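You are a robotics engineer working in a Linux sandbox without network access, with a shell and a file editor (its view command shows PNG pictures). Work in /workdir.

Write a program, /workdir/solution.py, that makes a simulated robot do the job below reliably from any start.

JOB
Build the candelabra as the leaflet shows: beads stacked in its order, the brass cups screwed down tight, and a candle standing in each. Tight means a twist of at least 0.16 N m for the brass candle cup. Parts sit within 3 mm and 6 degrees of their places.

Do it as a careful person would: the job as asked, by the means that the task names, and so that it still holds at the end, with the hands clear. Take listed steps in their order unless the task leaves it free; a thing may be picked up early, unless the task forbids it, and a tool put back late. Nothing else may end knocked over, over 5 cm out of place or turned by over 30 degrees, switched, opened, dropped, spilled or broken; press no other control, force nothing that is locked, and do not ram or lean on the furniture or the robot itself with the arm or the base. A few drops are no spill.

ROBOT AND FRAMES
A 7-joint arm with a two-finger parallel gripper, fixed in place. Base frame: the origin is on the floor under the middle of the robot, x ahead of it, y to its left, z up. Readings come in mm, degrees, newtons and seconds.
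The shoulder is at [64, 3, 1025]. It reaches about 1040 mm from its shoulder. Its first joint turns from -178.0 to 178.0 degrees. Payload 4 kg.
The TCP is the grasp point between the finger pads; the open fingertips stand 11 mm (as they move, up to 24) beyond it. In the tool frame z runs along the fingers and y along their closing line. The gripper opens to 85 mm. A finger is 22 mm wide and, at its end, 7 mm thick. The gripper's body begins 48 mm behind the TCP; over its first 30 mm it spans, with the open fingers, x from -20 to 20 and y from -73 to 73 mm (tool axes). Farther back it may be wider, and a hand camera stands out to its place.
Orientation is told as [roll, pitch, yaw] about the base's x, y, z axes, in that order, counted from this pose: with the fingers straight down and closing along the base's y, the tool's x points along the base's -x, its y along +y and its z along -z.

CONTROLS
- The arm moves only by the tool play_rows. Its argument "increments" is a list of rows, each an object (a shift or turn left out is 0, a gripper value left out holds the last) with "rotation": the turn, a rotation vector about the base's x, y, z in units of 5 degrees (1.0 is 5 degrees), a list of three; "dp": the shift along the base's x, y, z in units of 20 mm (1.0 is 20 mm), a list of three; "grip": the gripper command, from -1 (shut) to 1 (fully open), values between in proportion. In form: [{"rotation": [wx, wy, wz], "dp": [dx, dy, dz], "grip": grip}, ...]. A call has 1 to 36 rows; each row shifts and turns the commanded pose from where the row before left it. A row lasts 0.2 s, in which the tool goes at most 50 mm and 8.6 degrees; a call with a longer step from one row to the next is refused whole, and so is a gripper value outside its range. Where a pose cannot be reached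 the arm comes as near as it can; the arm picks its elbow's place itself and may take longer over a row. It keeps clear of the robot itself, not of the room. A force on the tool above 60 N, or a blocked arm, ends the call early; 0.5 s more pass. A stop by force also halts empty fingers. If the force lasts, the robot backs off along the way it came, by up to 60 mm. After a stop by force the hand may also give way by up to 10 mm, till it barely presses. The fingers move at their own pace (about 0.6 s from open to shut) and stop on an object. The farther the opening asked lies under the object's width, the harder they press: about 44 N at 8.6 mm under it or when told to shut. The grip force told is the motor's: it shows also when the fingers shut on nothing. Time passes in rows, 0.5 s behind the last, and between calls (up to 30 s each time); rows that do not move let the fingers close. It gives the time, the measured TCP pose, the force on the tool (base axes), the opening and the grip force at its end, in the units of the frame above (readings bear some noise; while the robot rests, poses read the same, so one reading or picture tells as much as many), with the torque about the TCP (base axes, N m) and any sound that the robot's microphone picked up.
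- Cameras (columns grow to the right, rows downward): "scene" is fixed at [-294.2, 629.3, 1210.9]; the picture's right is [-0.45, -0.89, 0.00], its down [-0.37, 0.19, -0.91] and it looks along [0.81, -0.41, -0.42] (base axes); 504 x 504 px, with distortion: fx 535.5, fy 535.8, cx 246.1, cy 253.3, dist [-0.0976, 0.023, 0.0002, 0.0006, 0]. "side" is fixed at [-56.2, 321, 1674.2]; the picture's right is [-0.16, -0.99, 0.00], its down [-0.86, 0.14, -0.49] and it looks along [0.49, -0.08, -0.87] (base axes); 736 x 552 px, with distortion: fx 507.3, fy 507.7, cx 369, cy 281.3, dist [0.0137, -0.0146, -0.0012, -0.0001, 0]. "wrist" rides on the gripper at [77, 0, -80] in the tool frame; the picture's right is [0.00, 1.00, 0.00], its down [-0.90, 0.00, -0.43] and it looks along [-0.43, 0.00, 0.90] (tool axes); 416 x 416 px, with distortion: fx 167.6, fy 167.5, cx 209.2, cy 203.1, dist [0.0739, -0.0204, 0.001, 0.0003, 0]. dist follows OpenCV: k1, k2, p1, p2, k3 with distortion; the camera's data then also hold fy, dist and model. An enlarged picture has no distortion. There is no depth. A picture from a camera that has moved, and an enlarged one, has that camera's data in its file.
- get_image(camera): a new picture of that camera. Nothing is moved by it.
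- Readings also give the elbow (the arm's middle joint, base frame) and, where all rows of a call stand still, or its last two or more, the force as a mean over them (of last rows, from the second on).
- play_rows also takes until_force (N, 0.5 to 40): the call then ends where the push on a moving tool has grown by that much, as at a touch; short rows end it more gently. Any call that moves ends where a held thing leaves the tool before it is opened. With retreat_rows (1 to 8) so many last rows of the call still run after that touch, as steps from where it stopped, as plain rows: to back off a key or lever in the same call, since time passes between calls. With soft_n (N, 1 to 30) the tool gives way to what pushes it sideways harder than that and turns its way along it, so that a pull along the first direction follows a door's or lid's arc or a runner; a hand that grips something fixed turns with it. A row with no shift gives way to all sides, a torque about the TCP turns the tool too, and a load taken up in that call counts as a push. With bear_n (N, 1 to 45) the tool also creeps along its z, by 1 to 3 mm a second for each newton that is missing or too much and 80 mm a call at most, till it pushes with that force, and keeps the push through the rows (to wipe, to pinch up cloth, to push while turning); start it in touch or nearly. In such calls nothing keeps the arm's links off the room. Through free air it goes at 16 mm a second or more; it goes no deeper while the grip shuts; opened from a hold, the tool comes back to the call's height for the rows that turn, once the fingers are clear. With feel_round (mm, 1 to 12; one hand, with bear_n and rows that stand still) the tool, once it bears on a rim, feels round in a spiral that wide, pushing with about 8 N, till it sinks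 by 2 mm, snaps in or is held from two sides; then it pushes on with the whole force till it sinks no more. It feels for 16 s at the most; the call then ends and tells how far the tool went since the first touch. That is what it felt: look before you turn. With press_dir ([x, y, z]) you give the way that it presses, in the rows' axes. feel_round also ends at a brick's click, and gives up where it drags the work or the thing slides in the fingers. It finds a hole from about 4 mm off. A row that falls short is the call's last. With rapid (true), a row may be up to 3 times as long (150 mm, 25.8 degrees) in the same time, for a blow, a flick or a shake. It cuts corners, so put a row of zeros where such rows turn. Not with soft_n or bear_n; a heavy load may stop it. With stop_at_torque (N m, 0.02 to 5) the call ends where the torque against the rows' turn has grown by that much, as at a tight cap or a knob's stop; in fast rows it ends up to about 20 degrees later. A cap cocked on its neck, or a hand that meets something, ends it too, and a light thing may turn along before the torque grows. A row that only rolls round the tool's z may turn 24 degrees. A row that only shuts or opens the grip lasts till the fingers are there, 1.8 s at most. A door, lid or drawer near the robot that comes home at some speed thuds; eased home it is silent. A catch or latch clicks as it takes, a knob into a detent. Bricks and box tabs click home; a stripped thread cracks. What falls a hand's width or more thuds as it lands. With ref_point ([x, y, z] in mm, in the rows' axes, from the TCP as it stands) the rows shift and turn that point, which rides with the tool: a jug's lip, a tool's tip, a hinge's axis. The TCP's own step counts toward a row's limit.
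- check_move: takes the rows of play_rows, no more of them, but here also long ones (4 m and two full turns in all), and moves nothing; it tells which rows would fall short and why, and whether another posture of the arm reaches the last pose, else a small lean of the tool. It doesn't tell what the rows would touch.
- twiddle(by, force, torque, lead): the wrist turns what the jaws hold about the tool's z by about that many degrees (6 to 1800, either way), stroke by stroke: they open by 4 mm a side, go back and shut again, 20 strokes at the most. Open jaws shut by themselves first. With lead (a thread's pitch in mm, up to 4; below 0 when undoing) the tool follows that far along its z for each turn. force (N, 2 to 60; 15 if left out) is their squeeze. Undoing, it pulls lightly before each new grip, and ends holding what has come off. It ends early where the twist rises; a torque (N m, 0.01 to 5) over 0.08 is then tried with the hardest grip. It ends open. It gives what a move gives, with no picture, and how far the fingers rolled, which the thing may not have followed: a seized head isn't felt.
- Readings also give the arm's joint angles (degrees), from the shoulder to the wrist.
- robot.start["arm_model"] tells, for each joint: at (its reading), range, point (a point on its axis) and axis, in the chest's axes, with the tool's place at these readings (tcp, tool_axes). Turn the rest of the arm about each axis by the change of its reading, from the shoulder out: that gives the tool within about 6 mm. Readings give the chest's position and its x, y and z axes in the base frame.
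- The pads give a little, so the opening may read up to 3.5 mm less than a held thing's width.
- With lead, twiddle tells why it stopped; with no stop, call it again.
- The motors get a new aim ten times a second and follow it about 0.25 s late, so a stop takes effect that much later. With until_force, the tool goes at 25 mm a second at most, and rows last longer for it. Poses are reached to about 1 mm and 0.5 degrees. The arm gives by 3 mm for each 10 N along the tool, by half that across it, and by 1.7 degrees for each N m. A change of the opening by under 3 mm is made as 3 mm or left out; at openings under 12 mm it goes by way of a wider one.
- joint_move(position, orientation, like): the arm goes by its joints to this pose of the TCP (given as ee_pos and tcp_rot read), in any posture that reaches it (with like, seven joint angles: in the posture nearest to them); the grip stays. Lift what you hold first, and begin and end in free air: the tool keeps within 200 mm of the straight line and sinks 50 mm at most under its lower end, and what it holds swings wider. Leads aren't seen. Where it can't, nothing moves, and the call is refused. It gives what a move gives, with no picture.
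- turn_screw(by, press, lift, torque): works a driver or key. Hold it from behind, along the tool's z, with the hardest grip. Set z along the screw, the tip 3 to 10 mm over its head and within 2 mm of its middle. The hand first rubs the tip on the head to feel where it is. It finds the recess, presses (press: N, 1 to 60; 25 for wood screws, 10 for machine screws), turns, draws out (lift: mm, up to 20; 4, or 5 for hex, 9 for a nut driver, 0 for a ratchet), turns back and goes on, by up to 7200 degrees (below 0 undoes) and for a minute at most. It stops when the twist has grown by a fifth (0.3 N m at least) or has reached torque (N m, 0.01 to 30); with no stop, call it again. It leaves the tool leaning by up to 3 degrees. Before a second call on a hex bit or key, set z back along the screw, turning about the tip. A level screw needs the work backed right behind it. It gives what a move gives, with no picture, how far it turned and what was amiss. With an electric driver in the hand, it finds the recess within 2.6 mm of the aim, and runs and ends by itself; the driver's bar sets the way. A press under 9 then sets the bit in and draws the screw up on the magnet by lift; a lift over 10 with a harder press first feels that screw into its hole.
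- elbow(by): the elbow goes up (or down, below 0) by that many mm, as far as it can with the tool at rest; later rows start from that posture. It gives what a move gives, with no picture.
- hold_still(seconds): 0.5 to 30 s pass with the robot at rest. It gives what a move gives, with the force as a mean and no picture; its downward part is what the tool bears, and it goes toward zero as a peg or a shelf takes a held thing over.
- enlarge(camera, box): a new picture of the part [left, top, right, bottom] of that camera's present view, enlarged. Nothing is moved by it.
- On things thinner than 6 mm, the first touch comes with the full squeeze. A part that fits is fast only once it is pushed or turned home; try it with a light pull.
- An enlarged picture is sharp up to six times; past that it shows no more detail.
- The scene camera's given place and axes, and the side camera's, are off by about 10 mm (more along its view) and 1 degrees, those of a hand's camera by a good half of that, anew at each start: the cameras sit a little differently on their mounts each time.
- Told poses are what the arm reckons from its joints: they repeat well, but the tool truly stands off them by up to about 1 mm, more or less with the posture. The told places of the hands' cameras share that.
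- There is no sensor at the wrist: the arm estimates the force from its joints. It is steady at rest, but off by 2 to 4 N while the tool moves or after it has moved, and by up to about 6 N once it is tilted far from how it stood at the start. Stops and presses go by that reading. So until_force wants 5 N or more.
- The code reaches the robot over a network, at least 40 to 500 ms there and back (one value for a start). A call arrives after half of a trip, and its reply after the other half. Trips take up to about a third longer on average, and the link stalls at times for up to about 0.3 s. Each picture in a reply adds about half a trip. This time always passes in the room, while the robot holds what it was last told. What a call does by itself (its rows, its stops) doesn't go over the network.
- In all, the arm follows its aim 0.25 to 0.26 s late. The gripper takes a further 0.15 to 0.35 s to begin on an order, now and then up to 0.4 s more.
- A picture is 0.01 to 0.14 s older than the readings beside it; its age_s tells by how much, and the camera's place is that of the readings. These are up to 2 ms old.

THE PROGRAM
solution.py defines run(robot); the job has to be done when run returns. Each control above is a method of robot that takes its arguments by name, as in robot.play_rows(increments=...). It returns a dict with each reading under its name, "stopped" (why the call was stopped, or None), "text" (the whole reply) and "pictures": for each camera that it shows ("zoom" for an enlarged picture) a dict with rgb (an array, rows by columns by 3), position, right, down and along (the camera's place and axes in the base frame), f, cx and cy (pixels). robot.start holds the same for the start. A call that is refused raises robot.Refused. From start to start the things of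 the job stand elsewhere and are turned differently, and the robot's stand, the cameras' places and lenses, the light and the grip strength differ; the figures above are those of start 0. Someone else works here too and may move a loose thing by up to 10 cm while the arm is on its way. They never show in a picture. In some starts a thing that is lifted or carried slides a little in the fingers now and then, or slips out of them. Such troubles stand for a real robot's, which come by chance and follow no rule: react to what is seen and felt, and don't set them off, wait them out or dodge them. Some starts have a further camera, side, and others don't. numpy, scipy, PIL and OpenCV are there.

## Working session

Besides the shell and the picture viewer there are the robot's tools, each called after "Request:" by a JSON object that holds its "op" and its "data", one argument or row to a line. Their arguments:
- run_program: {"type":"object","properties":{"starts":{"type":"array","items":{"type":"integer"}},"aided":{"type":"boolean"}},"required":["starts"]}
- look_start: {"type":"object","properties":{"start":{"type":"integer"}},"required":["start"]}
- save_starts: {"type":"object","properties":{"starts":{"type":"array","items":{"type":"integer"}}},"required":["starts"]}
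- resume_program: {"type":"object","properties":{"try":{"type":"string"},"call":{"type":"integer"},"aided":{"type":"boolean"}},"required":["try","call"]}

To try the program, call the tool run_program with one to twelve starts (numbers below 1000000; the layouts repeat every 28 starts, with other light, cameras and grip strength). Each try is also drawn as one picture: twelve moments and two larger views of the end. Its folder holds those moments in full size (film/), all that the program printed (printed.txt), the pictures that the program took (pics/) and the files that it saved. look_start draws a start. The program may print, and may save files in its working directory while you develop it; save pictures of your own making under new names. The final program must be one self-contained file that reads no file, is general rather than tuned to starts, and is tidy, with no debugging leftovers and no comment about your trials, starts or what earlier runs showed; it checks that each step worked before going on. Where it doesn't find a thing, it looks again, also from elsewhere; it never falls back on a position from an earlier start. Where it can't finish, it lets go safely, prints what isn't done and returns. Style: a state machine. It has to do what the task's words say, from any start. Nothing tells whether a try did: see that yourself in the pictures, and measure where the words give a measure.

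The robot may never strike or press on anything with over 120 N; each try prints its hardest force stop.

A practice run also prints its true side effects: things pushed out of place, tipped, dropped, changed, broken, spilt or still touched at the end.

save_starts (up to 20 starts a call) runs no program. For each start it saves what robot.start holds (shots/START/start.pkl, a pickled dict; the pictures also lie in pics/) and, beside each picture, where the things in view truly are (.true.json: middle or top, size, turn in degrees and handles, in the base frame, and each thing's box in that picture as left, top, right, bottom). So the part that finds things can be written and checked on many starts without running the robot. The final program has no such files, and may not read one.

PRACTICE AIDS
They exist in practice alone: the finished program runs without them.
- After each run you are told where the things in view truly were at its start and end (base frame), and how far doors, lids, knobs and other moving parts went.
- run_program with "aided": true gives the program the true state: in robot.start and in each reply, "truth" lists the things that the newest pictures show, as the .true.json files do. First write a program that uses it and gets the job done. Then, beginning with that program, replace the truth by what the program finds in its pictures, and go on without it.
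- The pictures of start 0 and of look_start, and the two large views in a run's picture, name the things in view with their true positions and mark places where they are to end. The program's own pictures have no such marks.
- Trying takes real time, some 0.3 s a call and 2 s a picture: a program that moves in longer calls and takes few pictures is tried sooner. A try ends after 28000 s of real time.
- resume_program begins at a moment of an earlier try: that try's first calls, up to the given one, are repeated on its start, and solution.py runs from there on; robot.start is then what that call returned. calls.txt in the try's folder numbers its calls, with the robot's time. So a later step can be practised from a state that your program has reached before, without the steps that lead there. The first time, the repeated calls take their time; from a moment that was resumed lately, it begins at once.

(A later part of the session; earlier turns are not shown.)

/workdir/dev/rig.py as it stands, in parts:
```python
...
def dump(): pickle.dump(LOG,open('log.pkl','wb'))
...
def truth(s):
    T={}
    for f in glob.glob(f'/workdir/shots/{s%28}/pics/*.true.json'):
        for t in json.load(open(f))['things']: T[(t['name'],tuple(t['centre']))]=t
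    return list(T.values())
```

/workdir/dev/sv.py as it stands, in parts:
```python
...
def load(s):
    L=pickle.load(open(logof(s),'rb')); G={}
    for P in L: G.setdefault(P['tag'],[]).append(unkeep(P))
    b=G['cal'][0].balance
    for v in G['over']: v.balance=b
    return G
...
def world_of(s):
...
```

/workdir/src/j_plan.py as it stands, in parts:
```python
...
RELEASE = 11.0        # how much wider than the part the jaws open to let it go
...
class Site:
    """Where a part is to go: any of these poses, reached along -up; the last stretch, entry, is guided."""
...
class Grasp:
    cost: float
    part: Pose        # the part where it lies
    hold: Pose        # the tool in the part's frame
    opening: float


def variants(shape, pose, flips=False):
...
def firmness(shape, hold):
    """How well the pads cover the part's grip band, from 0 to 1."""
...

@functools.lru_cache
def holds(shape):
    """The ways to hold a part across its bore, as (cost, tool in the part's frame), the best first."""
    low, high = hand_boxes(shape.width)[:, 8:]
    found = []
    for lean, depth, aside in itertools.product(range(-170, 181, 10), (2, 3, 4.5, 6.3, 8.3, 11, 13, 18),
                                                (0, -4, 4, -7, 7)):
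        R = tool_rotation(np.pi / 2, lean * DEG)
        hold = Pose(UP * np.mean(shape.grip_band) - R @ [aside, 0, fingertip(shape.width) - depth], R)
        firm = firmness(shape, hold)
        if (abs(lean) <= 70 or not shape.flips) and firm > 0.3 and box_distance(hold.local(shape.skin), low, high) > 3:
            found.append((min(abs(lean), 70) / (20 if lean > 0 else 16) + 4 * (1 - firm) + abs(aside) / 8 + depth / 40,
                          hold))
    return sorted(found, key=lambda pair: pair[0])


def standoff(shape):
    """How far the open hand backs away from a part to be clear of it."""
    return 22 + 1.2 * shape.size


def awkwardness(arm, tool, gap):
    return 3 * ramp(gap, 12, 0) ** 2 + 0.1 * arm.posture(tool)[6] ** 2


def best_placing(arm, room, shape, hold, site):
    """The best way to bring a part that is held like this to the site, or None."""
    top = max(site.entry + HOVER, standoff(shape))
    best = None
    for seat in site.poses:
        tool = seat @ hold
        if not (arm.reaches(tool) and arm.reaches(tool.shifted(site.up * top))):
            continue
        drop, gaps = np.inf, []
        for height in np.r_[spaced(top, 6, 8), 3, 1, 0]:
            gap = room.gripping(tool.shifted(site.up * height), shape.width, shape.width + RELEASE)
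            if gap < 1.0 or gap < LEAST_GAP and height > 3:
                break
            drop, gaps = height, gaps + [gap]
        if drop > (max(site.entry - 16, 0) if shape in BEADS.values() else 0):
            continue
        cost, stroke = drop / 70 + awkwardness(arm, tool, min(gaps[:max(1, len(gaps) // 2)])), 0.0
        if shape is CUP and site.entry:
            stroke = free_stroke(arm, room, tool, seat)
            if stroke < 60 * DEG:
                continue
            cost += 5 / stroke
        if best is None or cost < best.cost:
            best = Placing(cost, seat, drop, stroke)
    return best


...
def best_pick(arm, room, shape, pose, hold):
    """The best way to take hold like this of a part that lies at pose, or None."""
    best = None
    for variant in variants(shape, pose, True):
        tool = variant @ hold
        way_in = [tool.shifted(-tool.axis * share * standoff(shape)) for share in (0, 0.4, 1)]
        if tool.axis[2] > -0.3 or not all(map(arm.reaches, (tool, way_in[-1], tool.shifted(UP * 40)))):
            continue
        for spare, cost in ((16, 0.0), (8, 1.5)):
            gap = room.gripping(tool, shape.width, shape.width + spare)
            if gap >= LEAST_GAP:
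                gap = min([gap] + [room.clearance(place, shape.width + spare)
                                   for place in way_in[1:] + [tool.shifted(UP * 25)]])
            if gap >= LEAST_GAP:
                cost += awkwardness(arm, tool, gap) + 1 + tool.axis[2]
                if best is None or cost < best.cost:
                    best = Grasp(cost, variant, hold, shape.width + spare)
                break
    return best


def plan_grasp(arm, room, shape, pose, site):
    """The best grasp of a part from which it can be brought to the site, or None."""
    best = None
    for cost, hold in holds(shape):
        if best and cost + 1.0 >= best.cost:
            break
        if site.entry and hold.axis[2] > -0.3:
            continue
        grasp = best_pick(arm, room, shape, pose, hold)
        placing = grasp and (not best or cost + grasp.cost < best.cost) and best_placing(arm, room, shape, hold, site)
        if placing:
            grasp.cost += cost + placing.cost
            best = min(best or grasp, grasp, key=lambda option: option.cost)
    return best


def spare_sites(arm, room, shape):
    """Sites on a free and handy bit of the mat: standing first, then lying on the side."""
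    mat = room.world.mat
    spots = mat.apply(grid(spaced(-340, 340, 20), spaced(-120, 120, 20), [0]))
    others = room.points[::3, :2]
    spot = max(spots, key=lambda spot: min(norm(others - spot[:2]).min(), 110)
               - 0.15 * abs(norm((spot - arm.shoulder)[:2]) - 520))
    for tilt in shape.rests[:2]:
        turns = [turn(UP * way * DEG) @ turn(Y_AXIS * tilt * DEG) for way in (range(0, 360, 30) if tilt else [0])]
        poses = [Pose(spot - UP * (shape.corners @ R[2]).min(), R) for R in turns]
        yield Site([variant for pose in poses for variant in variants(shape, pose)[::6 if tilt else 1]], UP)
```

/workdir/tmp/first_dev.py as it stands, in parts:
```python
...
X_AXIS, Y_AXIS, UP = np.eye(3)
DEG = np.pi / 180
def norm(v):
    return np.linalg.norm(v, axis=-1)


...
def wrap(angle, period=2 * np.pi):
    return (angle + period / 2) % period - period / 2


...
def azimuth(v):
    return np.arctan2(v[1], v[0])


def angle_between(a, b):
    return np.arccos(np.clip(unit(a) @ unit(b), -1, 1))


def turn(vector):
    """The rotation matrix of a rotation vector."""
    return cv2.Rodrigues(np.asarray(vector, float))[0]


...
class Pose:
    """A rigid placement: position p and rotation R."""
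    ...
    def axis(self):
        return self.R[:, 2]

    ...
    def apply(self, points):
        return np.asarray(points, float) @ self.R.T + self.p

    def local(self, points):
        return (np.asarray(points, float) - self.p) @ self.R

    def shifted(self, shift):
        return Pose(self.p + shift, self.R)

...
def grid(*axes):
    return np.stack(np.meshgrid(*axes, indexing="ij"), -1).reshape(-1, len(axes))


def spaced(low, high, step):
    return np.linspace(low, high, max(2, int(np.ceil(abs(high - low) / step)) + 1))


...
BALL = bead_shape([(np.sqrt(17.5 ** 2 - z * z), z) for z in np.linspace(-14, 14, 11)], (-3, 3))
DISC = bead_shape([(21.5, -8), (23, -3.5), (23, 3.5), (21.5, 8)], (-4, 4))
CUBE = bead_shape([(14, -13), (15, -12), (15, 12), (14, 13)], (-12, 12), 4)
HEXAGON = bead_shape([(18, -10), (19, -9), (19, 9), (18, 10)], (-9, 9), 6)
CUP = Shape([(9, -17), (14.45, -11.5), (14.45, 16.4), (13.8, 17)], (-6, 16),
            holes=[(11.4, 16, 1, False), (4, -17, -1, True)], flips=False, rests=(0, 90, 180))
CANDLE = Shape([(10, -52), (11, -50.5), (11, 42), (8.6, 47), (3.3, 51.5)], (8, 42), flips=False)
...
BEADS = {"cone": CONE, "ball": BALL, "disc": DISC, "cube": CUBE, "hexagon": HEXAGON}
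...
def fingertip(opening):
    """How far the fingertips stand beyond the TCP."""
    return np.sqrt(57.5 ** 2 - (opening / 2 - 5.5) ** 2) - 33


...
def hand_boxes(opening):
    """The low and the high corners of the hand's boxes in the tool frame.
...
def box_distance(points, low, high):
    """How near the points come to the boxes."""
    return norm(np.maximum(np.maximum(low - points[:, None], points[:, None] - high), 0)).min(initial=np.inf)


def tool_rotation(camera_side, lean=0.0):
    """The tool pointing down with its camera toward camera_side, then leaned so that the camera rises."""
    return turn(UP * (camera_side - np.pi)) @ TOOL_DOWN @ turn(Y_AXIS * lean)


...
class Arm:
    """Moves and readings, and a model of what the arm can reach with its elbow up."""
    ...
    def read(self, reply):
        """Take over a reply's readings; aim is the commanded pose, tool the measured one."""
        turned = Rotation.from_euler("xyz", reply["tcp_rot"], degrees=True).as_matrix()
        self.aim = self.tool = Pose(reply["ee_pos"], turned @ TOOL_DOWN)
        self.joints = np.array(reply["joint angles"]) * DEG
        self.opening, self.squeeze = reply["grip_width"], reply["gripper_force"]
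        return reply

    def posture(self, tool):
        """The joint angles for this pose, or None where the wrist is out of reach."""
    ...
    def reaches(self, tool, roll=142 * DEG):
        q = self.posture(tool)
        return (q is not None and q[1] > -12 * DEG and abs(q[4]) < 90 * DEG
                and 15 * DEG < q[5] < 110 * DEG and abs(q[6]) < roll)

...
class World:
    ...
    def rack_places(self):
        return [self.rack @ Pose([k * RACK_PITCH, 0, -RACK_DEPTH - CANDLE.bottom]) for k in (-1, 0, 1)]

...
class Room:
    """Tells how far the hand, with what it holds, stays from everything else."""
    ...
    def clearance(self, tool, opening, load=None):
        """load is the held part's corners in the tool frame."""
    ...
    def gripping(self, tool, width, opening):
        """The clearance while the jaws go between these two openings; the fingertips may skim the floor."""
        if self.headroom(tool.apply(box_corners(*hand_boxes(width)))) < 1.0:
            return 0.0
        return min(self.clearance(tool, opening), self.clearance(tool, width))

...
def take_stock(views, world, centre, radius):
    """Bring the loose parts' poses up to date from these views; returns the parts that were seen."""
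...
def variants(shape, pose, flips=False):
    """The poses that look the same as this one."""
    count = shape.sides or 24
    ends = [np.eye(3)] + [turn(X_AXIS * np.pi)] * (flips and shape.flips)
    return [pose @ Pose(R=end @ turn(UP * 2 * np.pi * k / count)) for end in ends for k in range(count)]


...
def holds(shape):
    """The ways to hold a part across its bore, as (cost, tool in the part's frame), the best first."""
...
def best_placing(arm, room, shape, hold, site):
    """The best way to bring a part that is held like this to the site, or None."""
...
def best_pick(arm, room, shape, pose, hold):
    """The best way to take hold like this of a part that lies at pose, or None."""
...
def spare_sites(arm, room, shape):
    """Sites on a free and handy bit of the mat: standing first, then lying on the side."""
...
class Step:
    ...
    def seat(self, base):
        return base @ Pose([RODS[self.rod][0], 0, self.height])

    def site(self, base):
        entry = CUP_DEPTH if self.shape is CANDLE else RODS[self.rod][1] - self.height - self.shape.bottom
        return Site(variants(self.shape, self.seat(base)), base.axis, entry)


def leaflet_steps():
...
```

```bash
cd /workdir; grep -h -i "twiddle" -A1 runs/01[012]_start7/printed.txt | cut -c1-420 | head -30; ls runs/*/ -d; python - <<'EOF'
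import json,glob
for s in (0,7):
    for f in glob.glob(f'/workdir/shots/{s}/pics/*.true.json'):
        print(f,[t['name'] for t in json.load(open(f))['things'] if 'bead' not in t['name']])
EOF
```

```text
#15 twiddle t=221.3 p=[651.6, 67.1, 885.3] r=[-0.1, -0.3, 90.0] F=[-1.2, 1.0, -0.1] M=[-0.02, -0.17, 0.05] w=44.0 g=0.0 {'mean force': [-1.24, 0.98, -0.02], 'fingers rolled': 360.0, 'strokes': 3} {'by': 360, 'lead': 1.25, 'torque': 0.25}
t: 221.3
--
#18 twiddle t=254.9 p=[651.5, 68.0, 884.0] r=[-0.5, -0.5, 89.3] F=[-0.7, 0.3, -0.2] M=[0.02, -0.02, 0.08] w=44.0 g=0.1 {'mean force': [-0.68, 0.22, -0.13], 'fingers rolled': 360.0, 'strokes': 4} {'by': 360, 'lead': 1.25, 'torque': 0.25}
t: 254.9
--
#21 twiddle t=289.2 p=[651.5, 68.0, 883.7] r=[-0.7, -0.3, 89.7] F=[-0.9, 0.8, 1.0] M=[-0.09, -0.14, -0.02] w=44.0 g=0.0 {'mean force': [-0.86, 0.83, 1.07], 'fingers rolled': 360.0, 'strokes': 4} {'by': 360, 'lead': 1.25, 'torque': 0.25}
t: 289.2
--
#24 twiddle t=322.7 p=[651.2, 67.3, 883.2] r=[-1.0, -0.5, 89.8] F=[-1.7, 1.3, 0.0] M=[-0.08, -0.27, 0.02] w=44.0 g=0.1 {'mean force': [-1.31, 1.18, 0.0], 'fingers rolled': 360.0, 'strokes': 4} {'by': 360, 'lead': 1.25, 'torque': 0.25}
t: 322.7
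--
#1 twiddle t=336.4 p=[651.2, 67.4, 883.0] r=[-0.5, -1.1, 67.4] F=[-0.9, 1.2, 0.3] M=[-0.01, -0.16, 0.05] w=44.0 g=0.0 {'stopped': 'the twist at the wrist rose to the torque asked for', 'mean force': [-0.84, 1.21, 0.33], 'fingers rolled': 11.0, 'strokes': 2} {'by': 360, 'lead': 1.25, 'torque': 0.25}
cup bottom -6.6274047678500665 0.6517274481245048 tool -5.791284542612743
#3 twiddle t=349.2 p=[651.3, 67.6, 883.1] r=[-0.3, -1.2, 66.3] F=[-1.5, 0.8, 1.2] M=[0.05, -0.2, 0.0] w=44.0 g=0.0 {'stopped': 'the twist at the wrist rose to the torque asked for', 'mean force': [-1.41, 0.91, 1.23], 'fingers rolled': 1.0, 'strokes': 2} {'by': 360, 'lead': 1.25, 'torque': 0.25}
cup bottom -6.75424395666937 0.6464614649557453 tool -5.6912845426127205
--
#1 twiddle t=373.1 p=[651.4, 67.6, 883.2] r=[-0.1, -1.3, 58.8] F=[-0.4, 0.4, -0.2] M=[0.09, -0.04, 0.05] w=44.4 g=0.1 {'stopped': 'the twist at the wrist rose to the torque asked for', 'mean force': [-0.3, 0.43, -0.23], 'fingers rolled': 1.0, 'strokes': 2} {'by': 90, 'lead': 1.25, 'torque': 0.32}
#2 twiddle t=390.2 p=[651.6, 67.7, 883.1] r=[0.7, -1.0, 29.1] F=[-1.1, -0.1, 0.7] M=[-0.08, -0.1, -0.01] w=43.7 g=0.1 {'mean force': [-1.2, 0.06, 0.56], 'fingers rolled': 90.0, 'strokes': 2} {'by': 90, 'lead': 1.25, 'torque': 0.45}
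#3 twiddle t=404.7 p=[651.8, 68.9, 883.4] r=[0.5, -0.4, -0.5] F=[-0.8, 0.0, -0.1] M=[0.06, -0.09, -0.04] w=44.4 g=0.1 {'mean force': [-0.59, -0.39, -0.06], 'fingers rolled': 90.0, 'strokes': 2} {'by': 90, 'lead': 1.25, 'torque': 0.8}
cup bottom -6.71179240088486 0.5810982049220073 tool -5.391284542612766
runs/003_start13/
runs/004_start0/
runs/005_start7/
runs/005_start9/
runs/006_start7/
runs/007_start6/
runs/008_start7/
runs/009_start7/
runs/010_start7/
runs/011_start7/
runs/012_start7/
runs/013_start7/
runs/014_start7/
runs/015_start0/
runs/015_start7/
runs/016_start7/
runs/017_start0/
runs/017_start19/
runs/017_start27/
runs/017_start5/
runs/017_start7/
runs/017_start9/
runs/018_start19/
runs/019_start0/
runs/019_start1/
runs/019_start10/
runs/019_start11/
runs/019_start2/
runs/019_start3/
runs/019_start4/
runs/019_start5/
runs/019_start6/
runs/019_start7/
runs/019_start8/
runs/019_start9/
runs/020_start7/
/workdir/shots/0/pics/000_wrist.true.json ['candelabra base', 'candle', 'candle', 'candle']
/workdir/shots/0/pics/000_side.true.json ['candelabra base', 'candle', 'candle', 'candle']
/workdir/shots/0/pics/000_scene.true.json ['candelabra base', 'candle', 'candle', 'candle']
/workdir/shots/7/pics/000_wrist.true.json ['candelabra base', 'candle', 'candle', 'candle']
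/workdir/shots/7/pics/000_side.true.json ['candelabra base', 'candle', 'candle', 'candle']
/workdir/shots/7/pics/000_scene.true.json ['candelabra base', 'candle', 'candle', 'candle']
```

```bash
cd /workdir; cat > dev/t12.py <<'EOF'
from sv import *
class R0:
    def __init__(s,k): s.start=pickle.load(open(f'/workdir/shots/{k}/start.pkl','rb'))
def setup(s):
    G,W=world_of(s); A=Arm(R0(s)); f=f'/workdir/tmp/stock{s}.pkl'
    if not os.path.exists(f):
        take_stock(G['near']+G['full'],W,W.mat.p,620); pickle.dump(([(p.pose.p,p.pose.R) if p.pose else None for p in W.parts],(W.rack.p,W.rack.R)),open(f,'wb'))
    a,b=pickle.load(open(f,'rb')); W.rack=Pose(*b); T=truth(s)
    for p,q in zip(W.parts,a):
        p.pose=Pose(*q) if q else None
        c=[t for t in T if t['name'].startswith(p.name)]
        if c and p.name!='candle':
            t=c[0]; R=turn(UP*t['yaw']*DEG) if t['tilt']%180==0 or not q else p.pose.R
            p.pose=Pose(t['centre']+UP*(W.mat.p[2]-749),R)
        elif p.pose and p.name=='cup' and abs(p.pose.axis[2])>.9 and abs(W.mat.local(p.pose.p)[1])<160: p.pose=Pose([*p.pose.p[:2],W.mat.p[2]+17])
    for p,q in zip(W.parts[-3:],W.rack_places()): p.pose=q
    return G,W,A
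if __name__=='__main__':
  for s in (0,6,10,19):
    G,W,A=setup(s)
    for st,p in zip(leaflet_steps()[:12],W.parts): p.pose=st.seat(W.base); p.placed=True
    for p in W.parts[12:15]:
        if not p.pose or abs(p.pose.axis[2])>.9: continue
        out=azimuth(p.pose.p-A.shoulder)
        print(s,'cup',W.mat.local(p.pose.p),'r %.0f'%norm((p.pose.p-A.shoulder)[:2]),'axis az rel %.0f el %.0f'%(wrap(azimuth(p.pose.axis)-out)/DEG,np.arcsin(p.pose.axis[2])/DEG))
        room=Room(W,p); site=next(spare_sites(A,room,CUP)); print('  site',W.mat.local(site.poses[0].p))
        res={}
        for c,h in holds(CUP):
            L=round(np.degrees(np.arctan2(h.axis[1],-h.axis[2])))
            if abs(L)>70 or L in res and all(res[L]): continue
            r=res.setdefault(L,[False,False]); 
            r[0]|=best_pick(A,room,CUP,p.pose,h) is not None
            if not r[1]: r[1]|=best_placing(A,room,CUP,h,site) is not None
        print('  pick',[L for L in sorted(res) if res[L][0]],'place',[L for L in sorted(res) if res[L][1]])
EOF
cd dev; time python t12.py
```

```text
0 cup [ -43.89 -198.75    4.22] r 337 axis az rel -159 el 5
  site [-260.   -0.   17.]
  pick [-70, 70] place [-50, -40, -30, -20, -10, 0, 10, 20, 30, 40, 50, 60]
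6 cup [-362.19 -206.48    4.03] r 309 axis az rel 157 el 3
  site [-340.  -20.   17.]
  pick [-70, 70] place [-50, -40, -30, -20, -10, 0, 10, 20, 30, 40]
10 cup [  41.91 -208.2     4.08] r 307 axis az rel -169 el 1
  site [-220.  -20.   17.]
  pick [] place [-50, -40, -30, -20, -10, 0, 10, 20, 30, 40, 50, 70]
19 cup [ -53.77 -204.81    4.23] r 368 axis az rel 176 el 3
  site [-300. -120.   17.]
  pick [] place [-60, -50, -40, -30, -20, -10, 0, 10, 20, 30, 40, 50, 70]
real	0m46.825s
user	0m45.111s
sys	0m1.697s
```

```bash
cd /workdir/dev; cat > t13.py <<'EOF'
from t12 import *
G,W,A=setup(5)
p=W.parts[7]; print(p.name,W.mat.local(p.pose.p),p.pose.R,norm((p.pose.p-A.shoulder)[:2]),azimuth(p.pose.p-A.shoulder)/DEG,[t for t in truth(5) if 'green' in t['name']])
print(p.pose.apply(CUBE.corners)[:,2].min()-W.mat.p[2])
room=Room(W,p)
for c,h in holds(CUBE)[::7]:
    L=round(np.degrees(np.arctan2(h.axis[1],-h.axis[2]))); o=[]
    for v in variants(CUBE,p.pose,True):
        t=v@h
        if t.axis[2]<-.3: q=A.posture(t); o.append((bool(A.reaches(t)),None if q is None else (q/DEG).round()[3:].astype(int).tolist(),round(float(room.gripping(t,30,38)),1)))
    print(L,o)
EOF
python t13.py | head -40; python - <<'EOF'
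import pickle,numpy as np,sys
sys.path.insert(0,'/workdir/dev')
from t12 import *
for s in range(28):
    A=Arm(R0(s)); T=truth(s); r=[(round(float(norm((np.array(t['centre'])-A.shoulder)[:2]))),t['name'][:9],t['tilt']) for t in T]
    print(s,A.shoulder.round(),'base',[x[0] for x in r if x[1]=='candelabr'],sorted(r)[:1],sorted(r)[-2:])
EOF
```

```text
green cube [418.39  -2.61   8.  ] [[ 0.87  0.27  0.41]
 [-0.24  0.96 -0.14]
 [-0.43  0.02  0.9 ]] 834.4041047358288 -1.991735528424137 [{'name': 'green cube bead', 'centre': [894.0, -29.0, 757.0], 'size': [30.0, 30.0, 26.0], 'yaw': -105.0, 'tilt': 24, 'foot_top_z': [740.0, 775.0], 'box': [214, 227, 227, 236]}]
-10.074467376682378
0 [(False, None, 0.0), (False, None, 0.0), (False, None, 0.0), (False, None, 0.0)]
0 [(False, None, 0.0), (False, None, -21.9), (False, None, 0.0), (False, None, 0.0)]
0 [(False, None, 0.0), (False, None, 0.0), (False, None, 0.0), (False, None, 0.0)]
10 [(False, None, 0.0), (False, None, 0.0), (False, None, 0.0), (False, None, 0.0)]
-10 [(False, None, 0.0), (False, None, 0.0), (False, None, 0.0), (False, None, 0.0)]
0 [(False, None, 0.0), (False, None, -20.3), (False, None, 0.0), (False, None, 0.0)]
-10 [(False, None, 0.0), (False, None, 7.3), (False, None, 0.0), (False, None, -67.1)]
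20 [(False, None, 0.0), (False, None, 0.0), (False, None, 0.0), (False, None, 0.0)]
0 [(False, None, -29.3), (False, None, -29.3), (False, None, -29.3), (False, None, -29.3)]
10 [(False, None, 0.0), (False, None, -69.9), (False, None, 0.0), (False, None, 8.4)]
-20 [(False, None, 0.0), (False, None, 0.0), (False, None, 0.0), (False, None, 0.0)]
20 [(False, None, 0.0), (False, None, 0.0), (False, None, 0.0), (False, None, 0.0)]
10 [(False, None, 0.0), (False, None, 0.0), (False, None, 0.0), (False, None, 0.0)]
40 [(False, None, 0.0), (False, None, 0.0), (False, None, 0.0), (False, None, 0.0)]
-10 [(False, None, 0.0), (False, None, 0.0), (False, None, 0.0), (False, None, 0.0)]
10 [(False, None, -53.0), (False, None, -70.3), (False, None, -0.9), (False, None, 13.4)]
20 [(False, None, 0.0), (False, None, -98.8), (False, None, 0.0), (False, None, 0.0)]
30 [(False, None, 0.0), (False, None, 0.0), (False, None, 0.0), (False, None, 0.0)]
30 [(False, None, 0.0), (False, None, 0.0), (False, None, 0.0), (False, None, 0.0)]
30 [(False, None, 0.0), (False, None, 0.0), (False, None, 0.0), (False, None, 0.0)]
10 [(False, None, -54.2), (False, None, -72.6), (False, None, 1.6), (False, None, 13.5)]
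-40 [(False, None, 0.0), (False, None, 0.0), (False, None, 0.0), (False, None, 0.0)]
10 [(False, None, -51.3), (False, None, -67.5), (False, None, -3.0), (False, None, 12.4)]
50 [(False, None, 0.0), (False, None, 0.0), (True, [33, 7, 50, -20], 0.0)]
20 [(False, None, -68.7), (False, None, -101.2), (False, None, 5.3), (False, None, 8.7)]
50 [(False, None, 0.0), (False, None, 0.0), (True, [32, 7, 50, -20], 0.0)]
-20 [(False, None, 6.3), (False, None, 11.4), (False, None, -71.4), (False, None, -105.2)]
20 [(False, None, -69.5), (False, None, -102.1), (False, None, 6.6), (False, None, 10.2)]
20 [(False, None, 0.0), (False, None, 0.0), (False, None, 0.0), (False, None, 0.0)]
-30 [(False, None, 0.0), (False, None, 7.0), (False, None, 0.0), (False, None, 0.0)]
30 [(False, None, -83.8), (False, None, -132.6), (False, None, 4.8), (False, None, 9.5)]
30 [(False, None, -81.5), (False, None, -128.9), (False, None, 4.6), (False, None, 7.5)]
40 [(False, None, 0.0), (False, None, 0.0), (False, None, 0.0), (False, None, 0.0)]
40 [(False, None, 0.0), (False, None, -147.1), (False, None, 0.0), (False, None, 0.0)]
-10 [(False, None, 3.7), (False, None, 12.9), (False, None, -54.7), (False, None, -74.0)]
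30 [(False, None, -82.3), (False, None, -130.0), (False, None, 5.8), (False, None, 9.0)]
0 [  60.    0. 1025.] base [612] [(361, 'red disc ', 0)] [(731, 'blue disc', 0), (771, 'teal cone', 0)]
1 [  60.    0. 1025.] base [670] [(462, 'orange di', 0)] [(851, 'yellow ba', 180), (902, 'red cone ', 0)]
2 [  60.    0. 1025.] base [604] [(390, 'red disc ', 0)] [(733, 'teal cone', 0), (862, 'green cub', 0)]
3 [  60.   -0. 1025.] base [625] [(275, 'pink ball', 180)] [(757, 'teal cone', 26), (821, 'red cone ', 0)]
4 [  60.   -0. 1025.] base [663] [(348, 'white hex', 15)] [(753, 'green cub', 0), (798, 'red cone ', 0)]
5 [  60.    0. 1025.] base [705] [(395, 'red disc ', 17)] [(834, 'green cub', 24), (961, 'red cone ', 0)]
6 [  60.    0. 1025.] base [615] [(344, 'red disc ', 0)] [(758, 'yellow ba', 0), (841, 'purple he', 0)]
7 [  60.   -0. 1025.] base [592] [(440, 'candle', 0)] [(703, 'purple he', 0), (708, 'yellow ba', 0)]
8 [  60.    0. 1025.] base [670] [(422, 'blue disc', 21)] [(763, 'yellow ba', 0), (807, 'green cub', 0)]
9 [  60.   -0. 1025.] base [571] [(379, 'red disc ', 0)] [(718, 'orange di', 0), (742, 'green cub', 0)]
10 [  60.    0. 1025.] base [626] [(350, 'pink ball', 0)] [(683, 'orange di', 0), (730, 'yellow ba', 0)]
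11 [  60.    0. 1025.] base [619] [(343, 'white hex', 16)] [(697, 'blue ball', 0), (761, 'green cub', 0)]
12 [  60.    0. 1025.] base [643] [(426, 'blue disc', 0)] [(719, 'white hex', 0), (780, 'blue ball', 180)]
13 [  60.    0. 1025.] base [703] [(428, 'purple he', 26)] [(732, 'white hex', 0), (843, 'teal cone', 0)]
14 [  60.    0. 1025.] base [662] [(438, 'yellow cu', 0)] [(755, 'yellow ba', 0), (775, 'blue disc', 0)]
15 [  60.    0. 1025.] base [675] [(386, 'blue ball', 11)] [(839, 'yellow ba', 0), (923, 'teal cone', 15)]
16 [  60.   -0. 1025.] base [608] [(372, 'red disc ', 19)] [(747, 'blue disc', 0), (809, 'green cub', 0)]
17 [  60.    0. 1025.] base [666] [(411, 'blue disc', 28)] [(666, 'candelabr', 0), (743, 'teal cone', 0)]
18 [  60.    0. 1025.] base [650] [(363, 'red disc ', 22)] [(786, 'red cone ', 0), (833, 'green cub', 20)]
19 [  60.    0. 1025.] base [759] [(404, 'white hex', 20)] [(759, 'candelabr', 11), (760, 'teal cone', 0)]
20 [  60.   -0. 1025.] base [653] [(436, 'blue ball', 0)] [(727, 'teal cone', 0), (769, 'purple he', 0)]
21 [  60.    0. 1025.] base [653] [(431, 'white hex', 0)] [(777, 'yellow ba', 0), (868, 'teal cone', 0)]
22 [  60.   -0. 1025.] base [578] [(300, 'yellow cu', 0)] [(673, 'white hex', 0), (724, 'red cone ', 0)]
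23 [  60.    0. 1025.] base [573] [(294, 'yellow cu', 90)] [(687, 'green cub', 0), (728, 'purple he', 0)]
24 [  60.    0. 1025.] base [600] [(289, 'red disc ', 13)] [(803, 'green cub', 0), (813, 'yellow ba', 0)]
25 [  60.   -0. 1025.] base [653] [(414, 'yellow cu', 0)] [(749, 'purple he', 0), (810, 'teal cone', 0)]
26 [  60.    0. 1025.] base [686] [(349, 'yellow cu', 0)] [(741, 'red cone ', 0), (795, 'yellow ba', 0)]
27 [  60.   -0. 1025.] base [564] [(298, 'blue disc', 0)] [(616, 'purple he', 0), (681, 'blue ball', 0)]
```

```bash
cd /workdir; python - <<'EOF'
import re
def sub(path,a,b):
    s=open(path).read(); assert s.count(a)==1,(path,a,s.count(a)); open(path,'w').write(s.replace(a,b))
P='src/j_plan.py'
sub(P,'''    part: Pose        # the part where it lies
    hold: Pose        # the tool in the part's frame
    opening: float
''','''    part: Pose        # the part where it lies
    skew: Pose        # how the closing pads will turn it
    hold: Pose        # the tool in the part's frame
    opening: float
''')
sub(P,'''    best = None
    for seat in site.poses:
        tool = seat @ hold
        if not (arm.reaches(tool) and arm.reaches(tool.shifted(site.up * top))):
            continue
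        drop, gaps = np.inf, []
''','''    most_drop = max(site.entry - 16, 0) if shape in BEADS.values() else 0
    best = None
    for seat in site.poses:
        tool = seat @ hold
        if not (arm.reaches(tool) and arm.reaches(tool.shifted(site.up * top))
                and room.clearance(tool.shifted(site.up * most_drop), shape.width + RELEASE) >= 1.0):
            continue
        drop, gaps = np.inf, []
''')
sub(P,'''        if drop > (max(site.entry - 16, 0) if shape in BEADS.values() else 0):
            continue
        cost, stroke = drop / 70 + awkwardness(arm, tool, min(gaps[:max(1, len(gaps) // 2)])), 0.0
''','''        if drop > most_drop:
            continue
        cost, stroke = drop / 70 + awkwardness(arm, tool, min(gaps[:max(1, len(gaps) // 2)])), 0.0
''')
sub(P,'''    best = None
    for variant in variants(shape, pose, True):
        tool = variant @ hold
''','''    best = None
    for variant, degrees in itertools.product(variants(shape, pose, True), (0, -4, 4, -8, 8) if shape.sides else [0]):
        skew = Pose(R=turn(Y_AXIS * degrees * DEG))
        tool = variant @ skew @ hold
''')
sub(P,'''                cost += awkwardness(arm, tool, gap) + 1 + tool.axis[2]
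                if best is None or cost < best.cost:
                    best = Grasp(cost, variant, hold, shape.width + spare)
''','''                cost += awkwardness(arm, tool, gap) + 1 + tool.axis[2] + abs(degrees) / 2
                if best is None or cost < best.cost:
                    best = Grasp(cost, variant, skew, hold, shape.width + spare)
''')
s=open(P).read(); i=s.index('def plan_grasp')
s=s[:i]+'''def plan_grasp(arm, room, shape, pose, site):
    """The best of the first few grasps of a part from which it can be brought to the site, or None."""
    options = []
    for cost, hold in holds(shape):
        to_beat = min((option.cost for option in options), default=np.inf)
        if cost + 1.0 >= to_beat or len(options) >= 6:
            break
        if site.entry and hold.axis[2] > -0.3:
            continue
        grasp = best_pick(arm, room, shape, pose, hold)
        placing = grasp and cost + grasp.cost < to_beat and best_placing(arm, room, shape, hold, site)
        if placing:
            grasp.cost += cost + placing.cost
            options.append(grasp)
    return min(options, key=lambda option: option.cost, default=None)


def spare_sites(arm, room, shape):
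    """Sites on a free and handy bit of the mat: standing first, then lying crosswise before the arm."""
    spots = room.world.mat.apply(grid(spaced(-340, 340, 20), spaced(-120, 120, 20), [0]))
    others = room.points[::3, :2]
    spot = max(spots, key=lambda spot: min(norm(others - spot[:2]).min(), 130)
               - 0.25 * abs(norm((spot - arm.shoulder)[:2]) - 540))
    yield Site(variants(shape, Pose(spot - UP * shape.bottom)), UP)
    ways = azimuth(spot - arm.shoulder) + np.array([90, 120, 150, 180, 210, 240, 270]) * DEG
    lying = [Pose(spot + UP * shape.width / 2, turn(UP * way) @ turn(Y_AXIS * np.pi / 2)) for way in ways]
    yield Site([pose @ Pose(R=turn(UP * spin)) for pose in lying for spin in (np.pi / 2, -np.pi / 2)], UP)
'''
open(P,'w').write(s)
EOF
cat > dev/t11.py <<'EOF'
from t12 import *
for s in ([int(a) for a in sys.argv[1:]] or STARTS):
    G,W,A=setup(s); out=[]
    for st in leaflet_steps():
        p=[p for p in W.parts if p.name==st.name and not p.placed][0]
        if not p.pose: out.append('?'); continue
        for again in range(4):
            t0=time.time(); room=Room(W,p); tag=''
            for site in itertools.chain([st.site(W.base)],spare_sites(A,room,p.shape)):
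                g=plan_grasp(A,room,p.shape,p.pose,site)
                if g: break
                tag+='*'
            if g:
                pl=best_placing(A,room,p.shape,g.hold,site); lean=np.degrees(np.arctan2(g.hold.axis[1],-g.hold.axis[2]))
                if tag or abs(lean)>20 or g.cost>4 or again or time.time()-t0>4: out.append(f"{tag}{st.name[:1]}{st.name.split()[-1][:3]} L{lean:.0f} c{g.cost:.1f}"+(f" d{pl.drop:.0f}" if pl.drop>3 else '')+(f" sk" if g.skew.R[0,0]<.9999 else '')+(f" st{pl.stroke/DEG:.0f}" if pl.stroke else '')+(f" {time.time()-t0:.0f}s" if time.time()-t0>4 else ''))
                p.pose=pl.seat
            else: out.append(f'NONE {st.name} {time.time()-t0:.0f}s')
            if not g or not tag: break
        p.pose=st.seat(W.base); p.placed=True
    print(s,' | '.join(out),flush=True)
EOF
cd dev; (python t11.py 0 5 1 3 8 > ../tmp/p1.txt 2>&1 &); time python t11.py 19 6 10 2 4; sleep 20; cat ../tmp/p1.txt
```

```text
19 *tcon L10 c4.1 | *tcon L0 c2.6 4s | *tcon L0 c2.6 4s | *tcon L0 c2.6 4s | phex L30 c4.5 5s | *rcon L0 c2.6 | *rcon L0 c2.6 | *rcon L0 c2.6 | *rcon L0 c2.6 | ybal L30 c2.3 | pbal L30 c2.7 | ycub L40 c4.1 | rdis L30 c4.7 4s | gcub L30 c4.2 | bdis L30 c4.5 5s | odis L30 c4.4 | whex L-40 c5.3 | bbal L30 c2.9 | **ccup L80 c5.6 5s | ccup L40 c8.5 st90 4s | ccup L50 c7.3 st90 12s | *ccup L0 c1.0 31s | ccup L50 c6.8 st105 6s | ccan L40 c3.1 7s | ccan L40 c3.7 8s | ccan L40 c3.0 5s
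6 tcon L10 c4.2 | phex L30 c4.5 | **ccup L-110 c6.0 5s | **ccup L-120 c6.0 6s | **ccup L-120 c6.0 6s | **ccup L-120 c6.0 6s
10 **ccup L90 c6.3 5s | ccup L-40 c9.4 st75
2 tcon L10 c4.2 | gcub L40 c5.0 | ccup L0 c2.0 st225 5s
4 rcon L20 c5.4 d21 | ccup L10 c3.2 st135 6s | ccup L0 c2.0 st225 4s
0 tcon L10 c4.2 | bbal L10 c3.9 33s | ccup L0 c3.0 st225 6s | **ccup L80 c5.7 8s | **ccup L60 c4.8 16s | ccup L-40 c9.7 st75
5 rcon L50 c7.4 | **gcub L50 c5.2 | *gcub L40 c5.7 7s | gcub L10 c2.4 | ccup L10 c3.0 st150 7s | ccup L10 c3.5 st120 5s
1 tcon L40 c4.4 | NONE red cone 4s | ybal L30 c2.3 | ccup L0 c2.0 st225 4s | ccup L10 c4.9 st135 9s
3 tcon L30 c3.2 d13 | rcon L20 c5.4 d21 | ccup L10 c3.3 st135 4s
8 rcon L10 c4.5 d29 | gcub L30 c3.8 | ccup L0 c2.0 st225 4s
real	4m21.964s
user	4m18.140s
sys	0m1.325s
```

```bash
cd /workdir; python - <<'EOF'
P='src/j_plan.py'
s=open(P).read(); i=s.index('@functools.lru_cache\ndef holds'); j=s.index('def standoff')
s=s[:i]+'''@functools.lru_cache
def holds(shape):
    """The ways to hold a part across its bore, as (cost, tool in the part's frame), the best first.

    At each lean, a poorer hold is kept only if its fingertips stay higher, with the part standing or lying.
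    """
    tip, found = fingertip(shape.width), []
    body = hand_boxes(shape.width)[:, 8:]
    for lean in range(-70, 71, 10) if shape.flips else range(-170, 181, 10):
        R, options, kept = tool_rotation(np.pi / 2, lean * DEG), [], []
        for depth, aside in itertools.product((1.5, 2.2, 3, 4.5, 6.3, 8.3, 11, 13, 18), (0, -4, 4, -7, 7, -9, 9)):
            hold = Pose(UP * np.mean(shape.grip_band) - R @ [aside, 0, tip - depth], R)
            firm = firmness(shape, hold)
            if firm > 0.3 and box_distance(hold.local(shape.skin), *body) > 3:
                options.append((4 * (1 - firm) + abs(aside) / 8 + depth / 40, hold))
        for cost, hold in sorted(options, key=lambda pair: pair[0]):
            sunk = (hold.apply([[-11, 0, tip], [11, 0, tip]])[:, 1:] * np.sign(hold.axis[1:].round(3))).max(0)
            if not any((other < sunk + 0.6).all() for other in kept):
                kept.append(sunk)
                found.append((cost + min(abs(lean), 70) / (20 if lean > 0 else 16), hold))
    return sorted(found, key=lambda pair: pair[0])


'''+s[j:]
open(P,'w').write(s)
EOF
cd dev; cat > t13.py <<'EOF'
from t12 import *
for n in 'CONE BALL DISC CUBE HEXAGON CUP CANDLE'.split():
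    t0=time.time(); print(n,len(holds(globals()[n])),time.time()-t0)
G,W,A=setup(6)
for st,p in zip(leaflet_steps()[:12],W.parts): p.pose=st.seat(W.base); p.placed=True
p=[p for p in W.parts[12:15] if p.pose and abs(p.pose.axis[2])<.5][0]
room=Room(W,p); up,site=spare_sites(A,room,CUP); print(W.mat.local(up.poses[0].p),W.mat.local(W.base.p),[W.mat.local(q.pose.p) for q in W.parts[12:15]])
for pose in site.poses[::2]:
    out=azimuth(pose.p-A.shoulder); res={}
    for c,h in holds(CUP):
        L=round(np.degrees(np.arctan2(h.axis[1],-h.axis[2])))
        if abs(L)>70 or res.get(L): continue
        res[L]=best_pick(A,room,CUP,pose,h) is not None
    print('way %.0f r %.0f'%(wrap(azimuth(pose.axis)-out)/DEG,norm((pose.p-A.shoulder)[:2])),[L for L in sorted(res) if res[L]])
EOF
python t13.py
```

```text
CONE 714 0.32080864906311035
BALL 310 0.12204504013061523
DISC 324 0.13546228408813477
CUBE 293 0.13420414924621582
HEXAGON 302 0.13536381721496582
CUP 644 0.25197505950927734
CANDLE 497 0.32872819900512695
[-340.  -20.   17.] [-0.88 75.39 32.  ] [array([-362.19, -206.48,    4.03]), array([-289.94,  100.52,   17.  ]), array([-302.21, -147.65,   17.  ])]
way 90 r 481 [-70, 60, 70]
way 120 r 481 [-70, -60, 60, 70]
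way 150 r 481 [-70, -60, 60, 70]
way -180 r 481 [-70, 70]
way -150 r 481 [-70, -60, 60, 70]
way -120 r 481 [-70, -60, -50, -40, 40, 50, 60, 70]
way -90 r 481 [-70, -60, -50, -40, 40, 50, 60, 70]
```

```bash
cd /workdir; python - <<'EOF'
P='src/j_plan.py'
s=open(P).read(); i=s.index('def spare_sites')
s=s[:i]+'''def spare_sites(arm, room, shape):
    """Sites on two free and handy bits of the mat: standing first, then lying so that it can be stood up."""
    spots = room.world.mat.apply(grid(spaced(-320, 320, 20), spaced(-120, 120, 20), [0]))
    free = np.array([norm(room.points[::3, :2] - spot[:2]).min() for spot in spots])
    merit = np.minimum(free, 60 + free / 2) - 0.25 * abs(norm((spots - arm.shoulder)[:, :2]) - 560)
    first = spots[np.argmax(merit)]
    spots = first, spots[np.argmax(merit - 1000 * (norm(spots - first) < 200))]
    for spot in spots:
        yield Site(variants(shape, Pose(spot - UP * shape.bottom)), UP)
    halfway = [hold for _, hold in holds(shape) if 35 * DEG < angle_between(hold.axis, -UP) < 55 * DEG][:12]
    for spot in spots:
        lying = [Pose(spot + UP * shape.width / 2, turn(UP * way * DEG) @ turn(Y_AXIS * np.pi / 2))
                 for way in range(0, 360, 30)]
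        lying = [pose for pose in lying if any(best_pick(arm, room, shape, pose, hold) for hold in halfway)]
        yield Site([pose @ Pose(R=turn(UP * spin)) for pose in lying for spin in (np.pi / 2, -np.pi / 2)], UP)
'''
open(P,'w').write(s)
EOF
cd dev; sed -i 's/for site in itertools.chain(\[st.site(W.base)\],spare/for site in itertools.chain([st.site(W.base)]*bool(p.shape is not CUP or p.pose.axis[2]>.7),spare/; s/^                tag+=.\*.$/                tag+="*"/; s/if not g or not tag: break/if not g or site.entry: break/' t11.py;  (python t11.py 0 5 1 > ../tmp/p1.txt 2>&1 &); time python t11.py 19 6 10; cat ../tmp/p1.txt
```

```text
19 tcon L30 c6.0 | phex L30 c4.5 | rcon L30 c6.2 | ybal L30 c2.3 | pbal L30 c2.7 | ycub L40 c4.1 | rdis L30 c4.7 | gcub L30 c4.2 | bdis L30 c4.5 | odis L30 c4.4 | whex L-40 c5.3 | bbal L30 c2.9 | **ccup L80 c5.5 4s | ccup L-30 c4.9 | ccup L30 c5.9 st90 | ccup L50 c7.3 st90 7s | *ccup L0 c1.0 18s | ccup L50 c6.9 st105 | ccan L40 c3.1 | ccan L50 c4.0 | ccan L40 c3.0
6 phex L30 c4.5 | ccup L70 c7.9 | ccup L0 c2.0 st225
10 **ccup L90 c6.2 | ccup L50 c5.0 | ccup L0 c2.0 st225
0 bbal L10 c3.9 18s | ccup L0 c3.0 st225 6s | **ccup L80 c5.6 5s | *ccup L50 c4.9 | ccup L0 c2.0 st225
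5 rcon L50 c7.3 | **gcub L50 c5.5 | gcub L10 c2.3
1 tcon L40 c4.4 | rcon L40 c6.8 | ybal L30 c2.3 | ccup L10 c4.9 st135 5s
real	1m43.267s
user	1m42.561s
sys	0m0.517s
```

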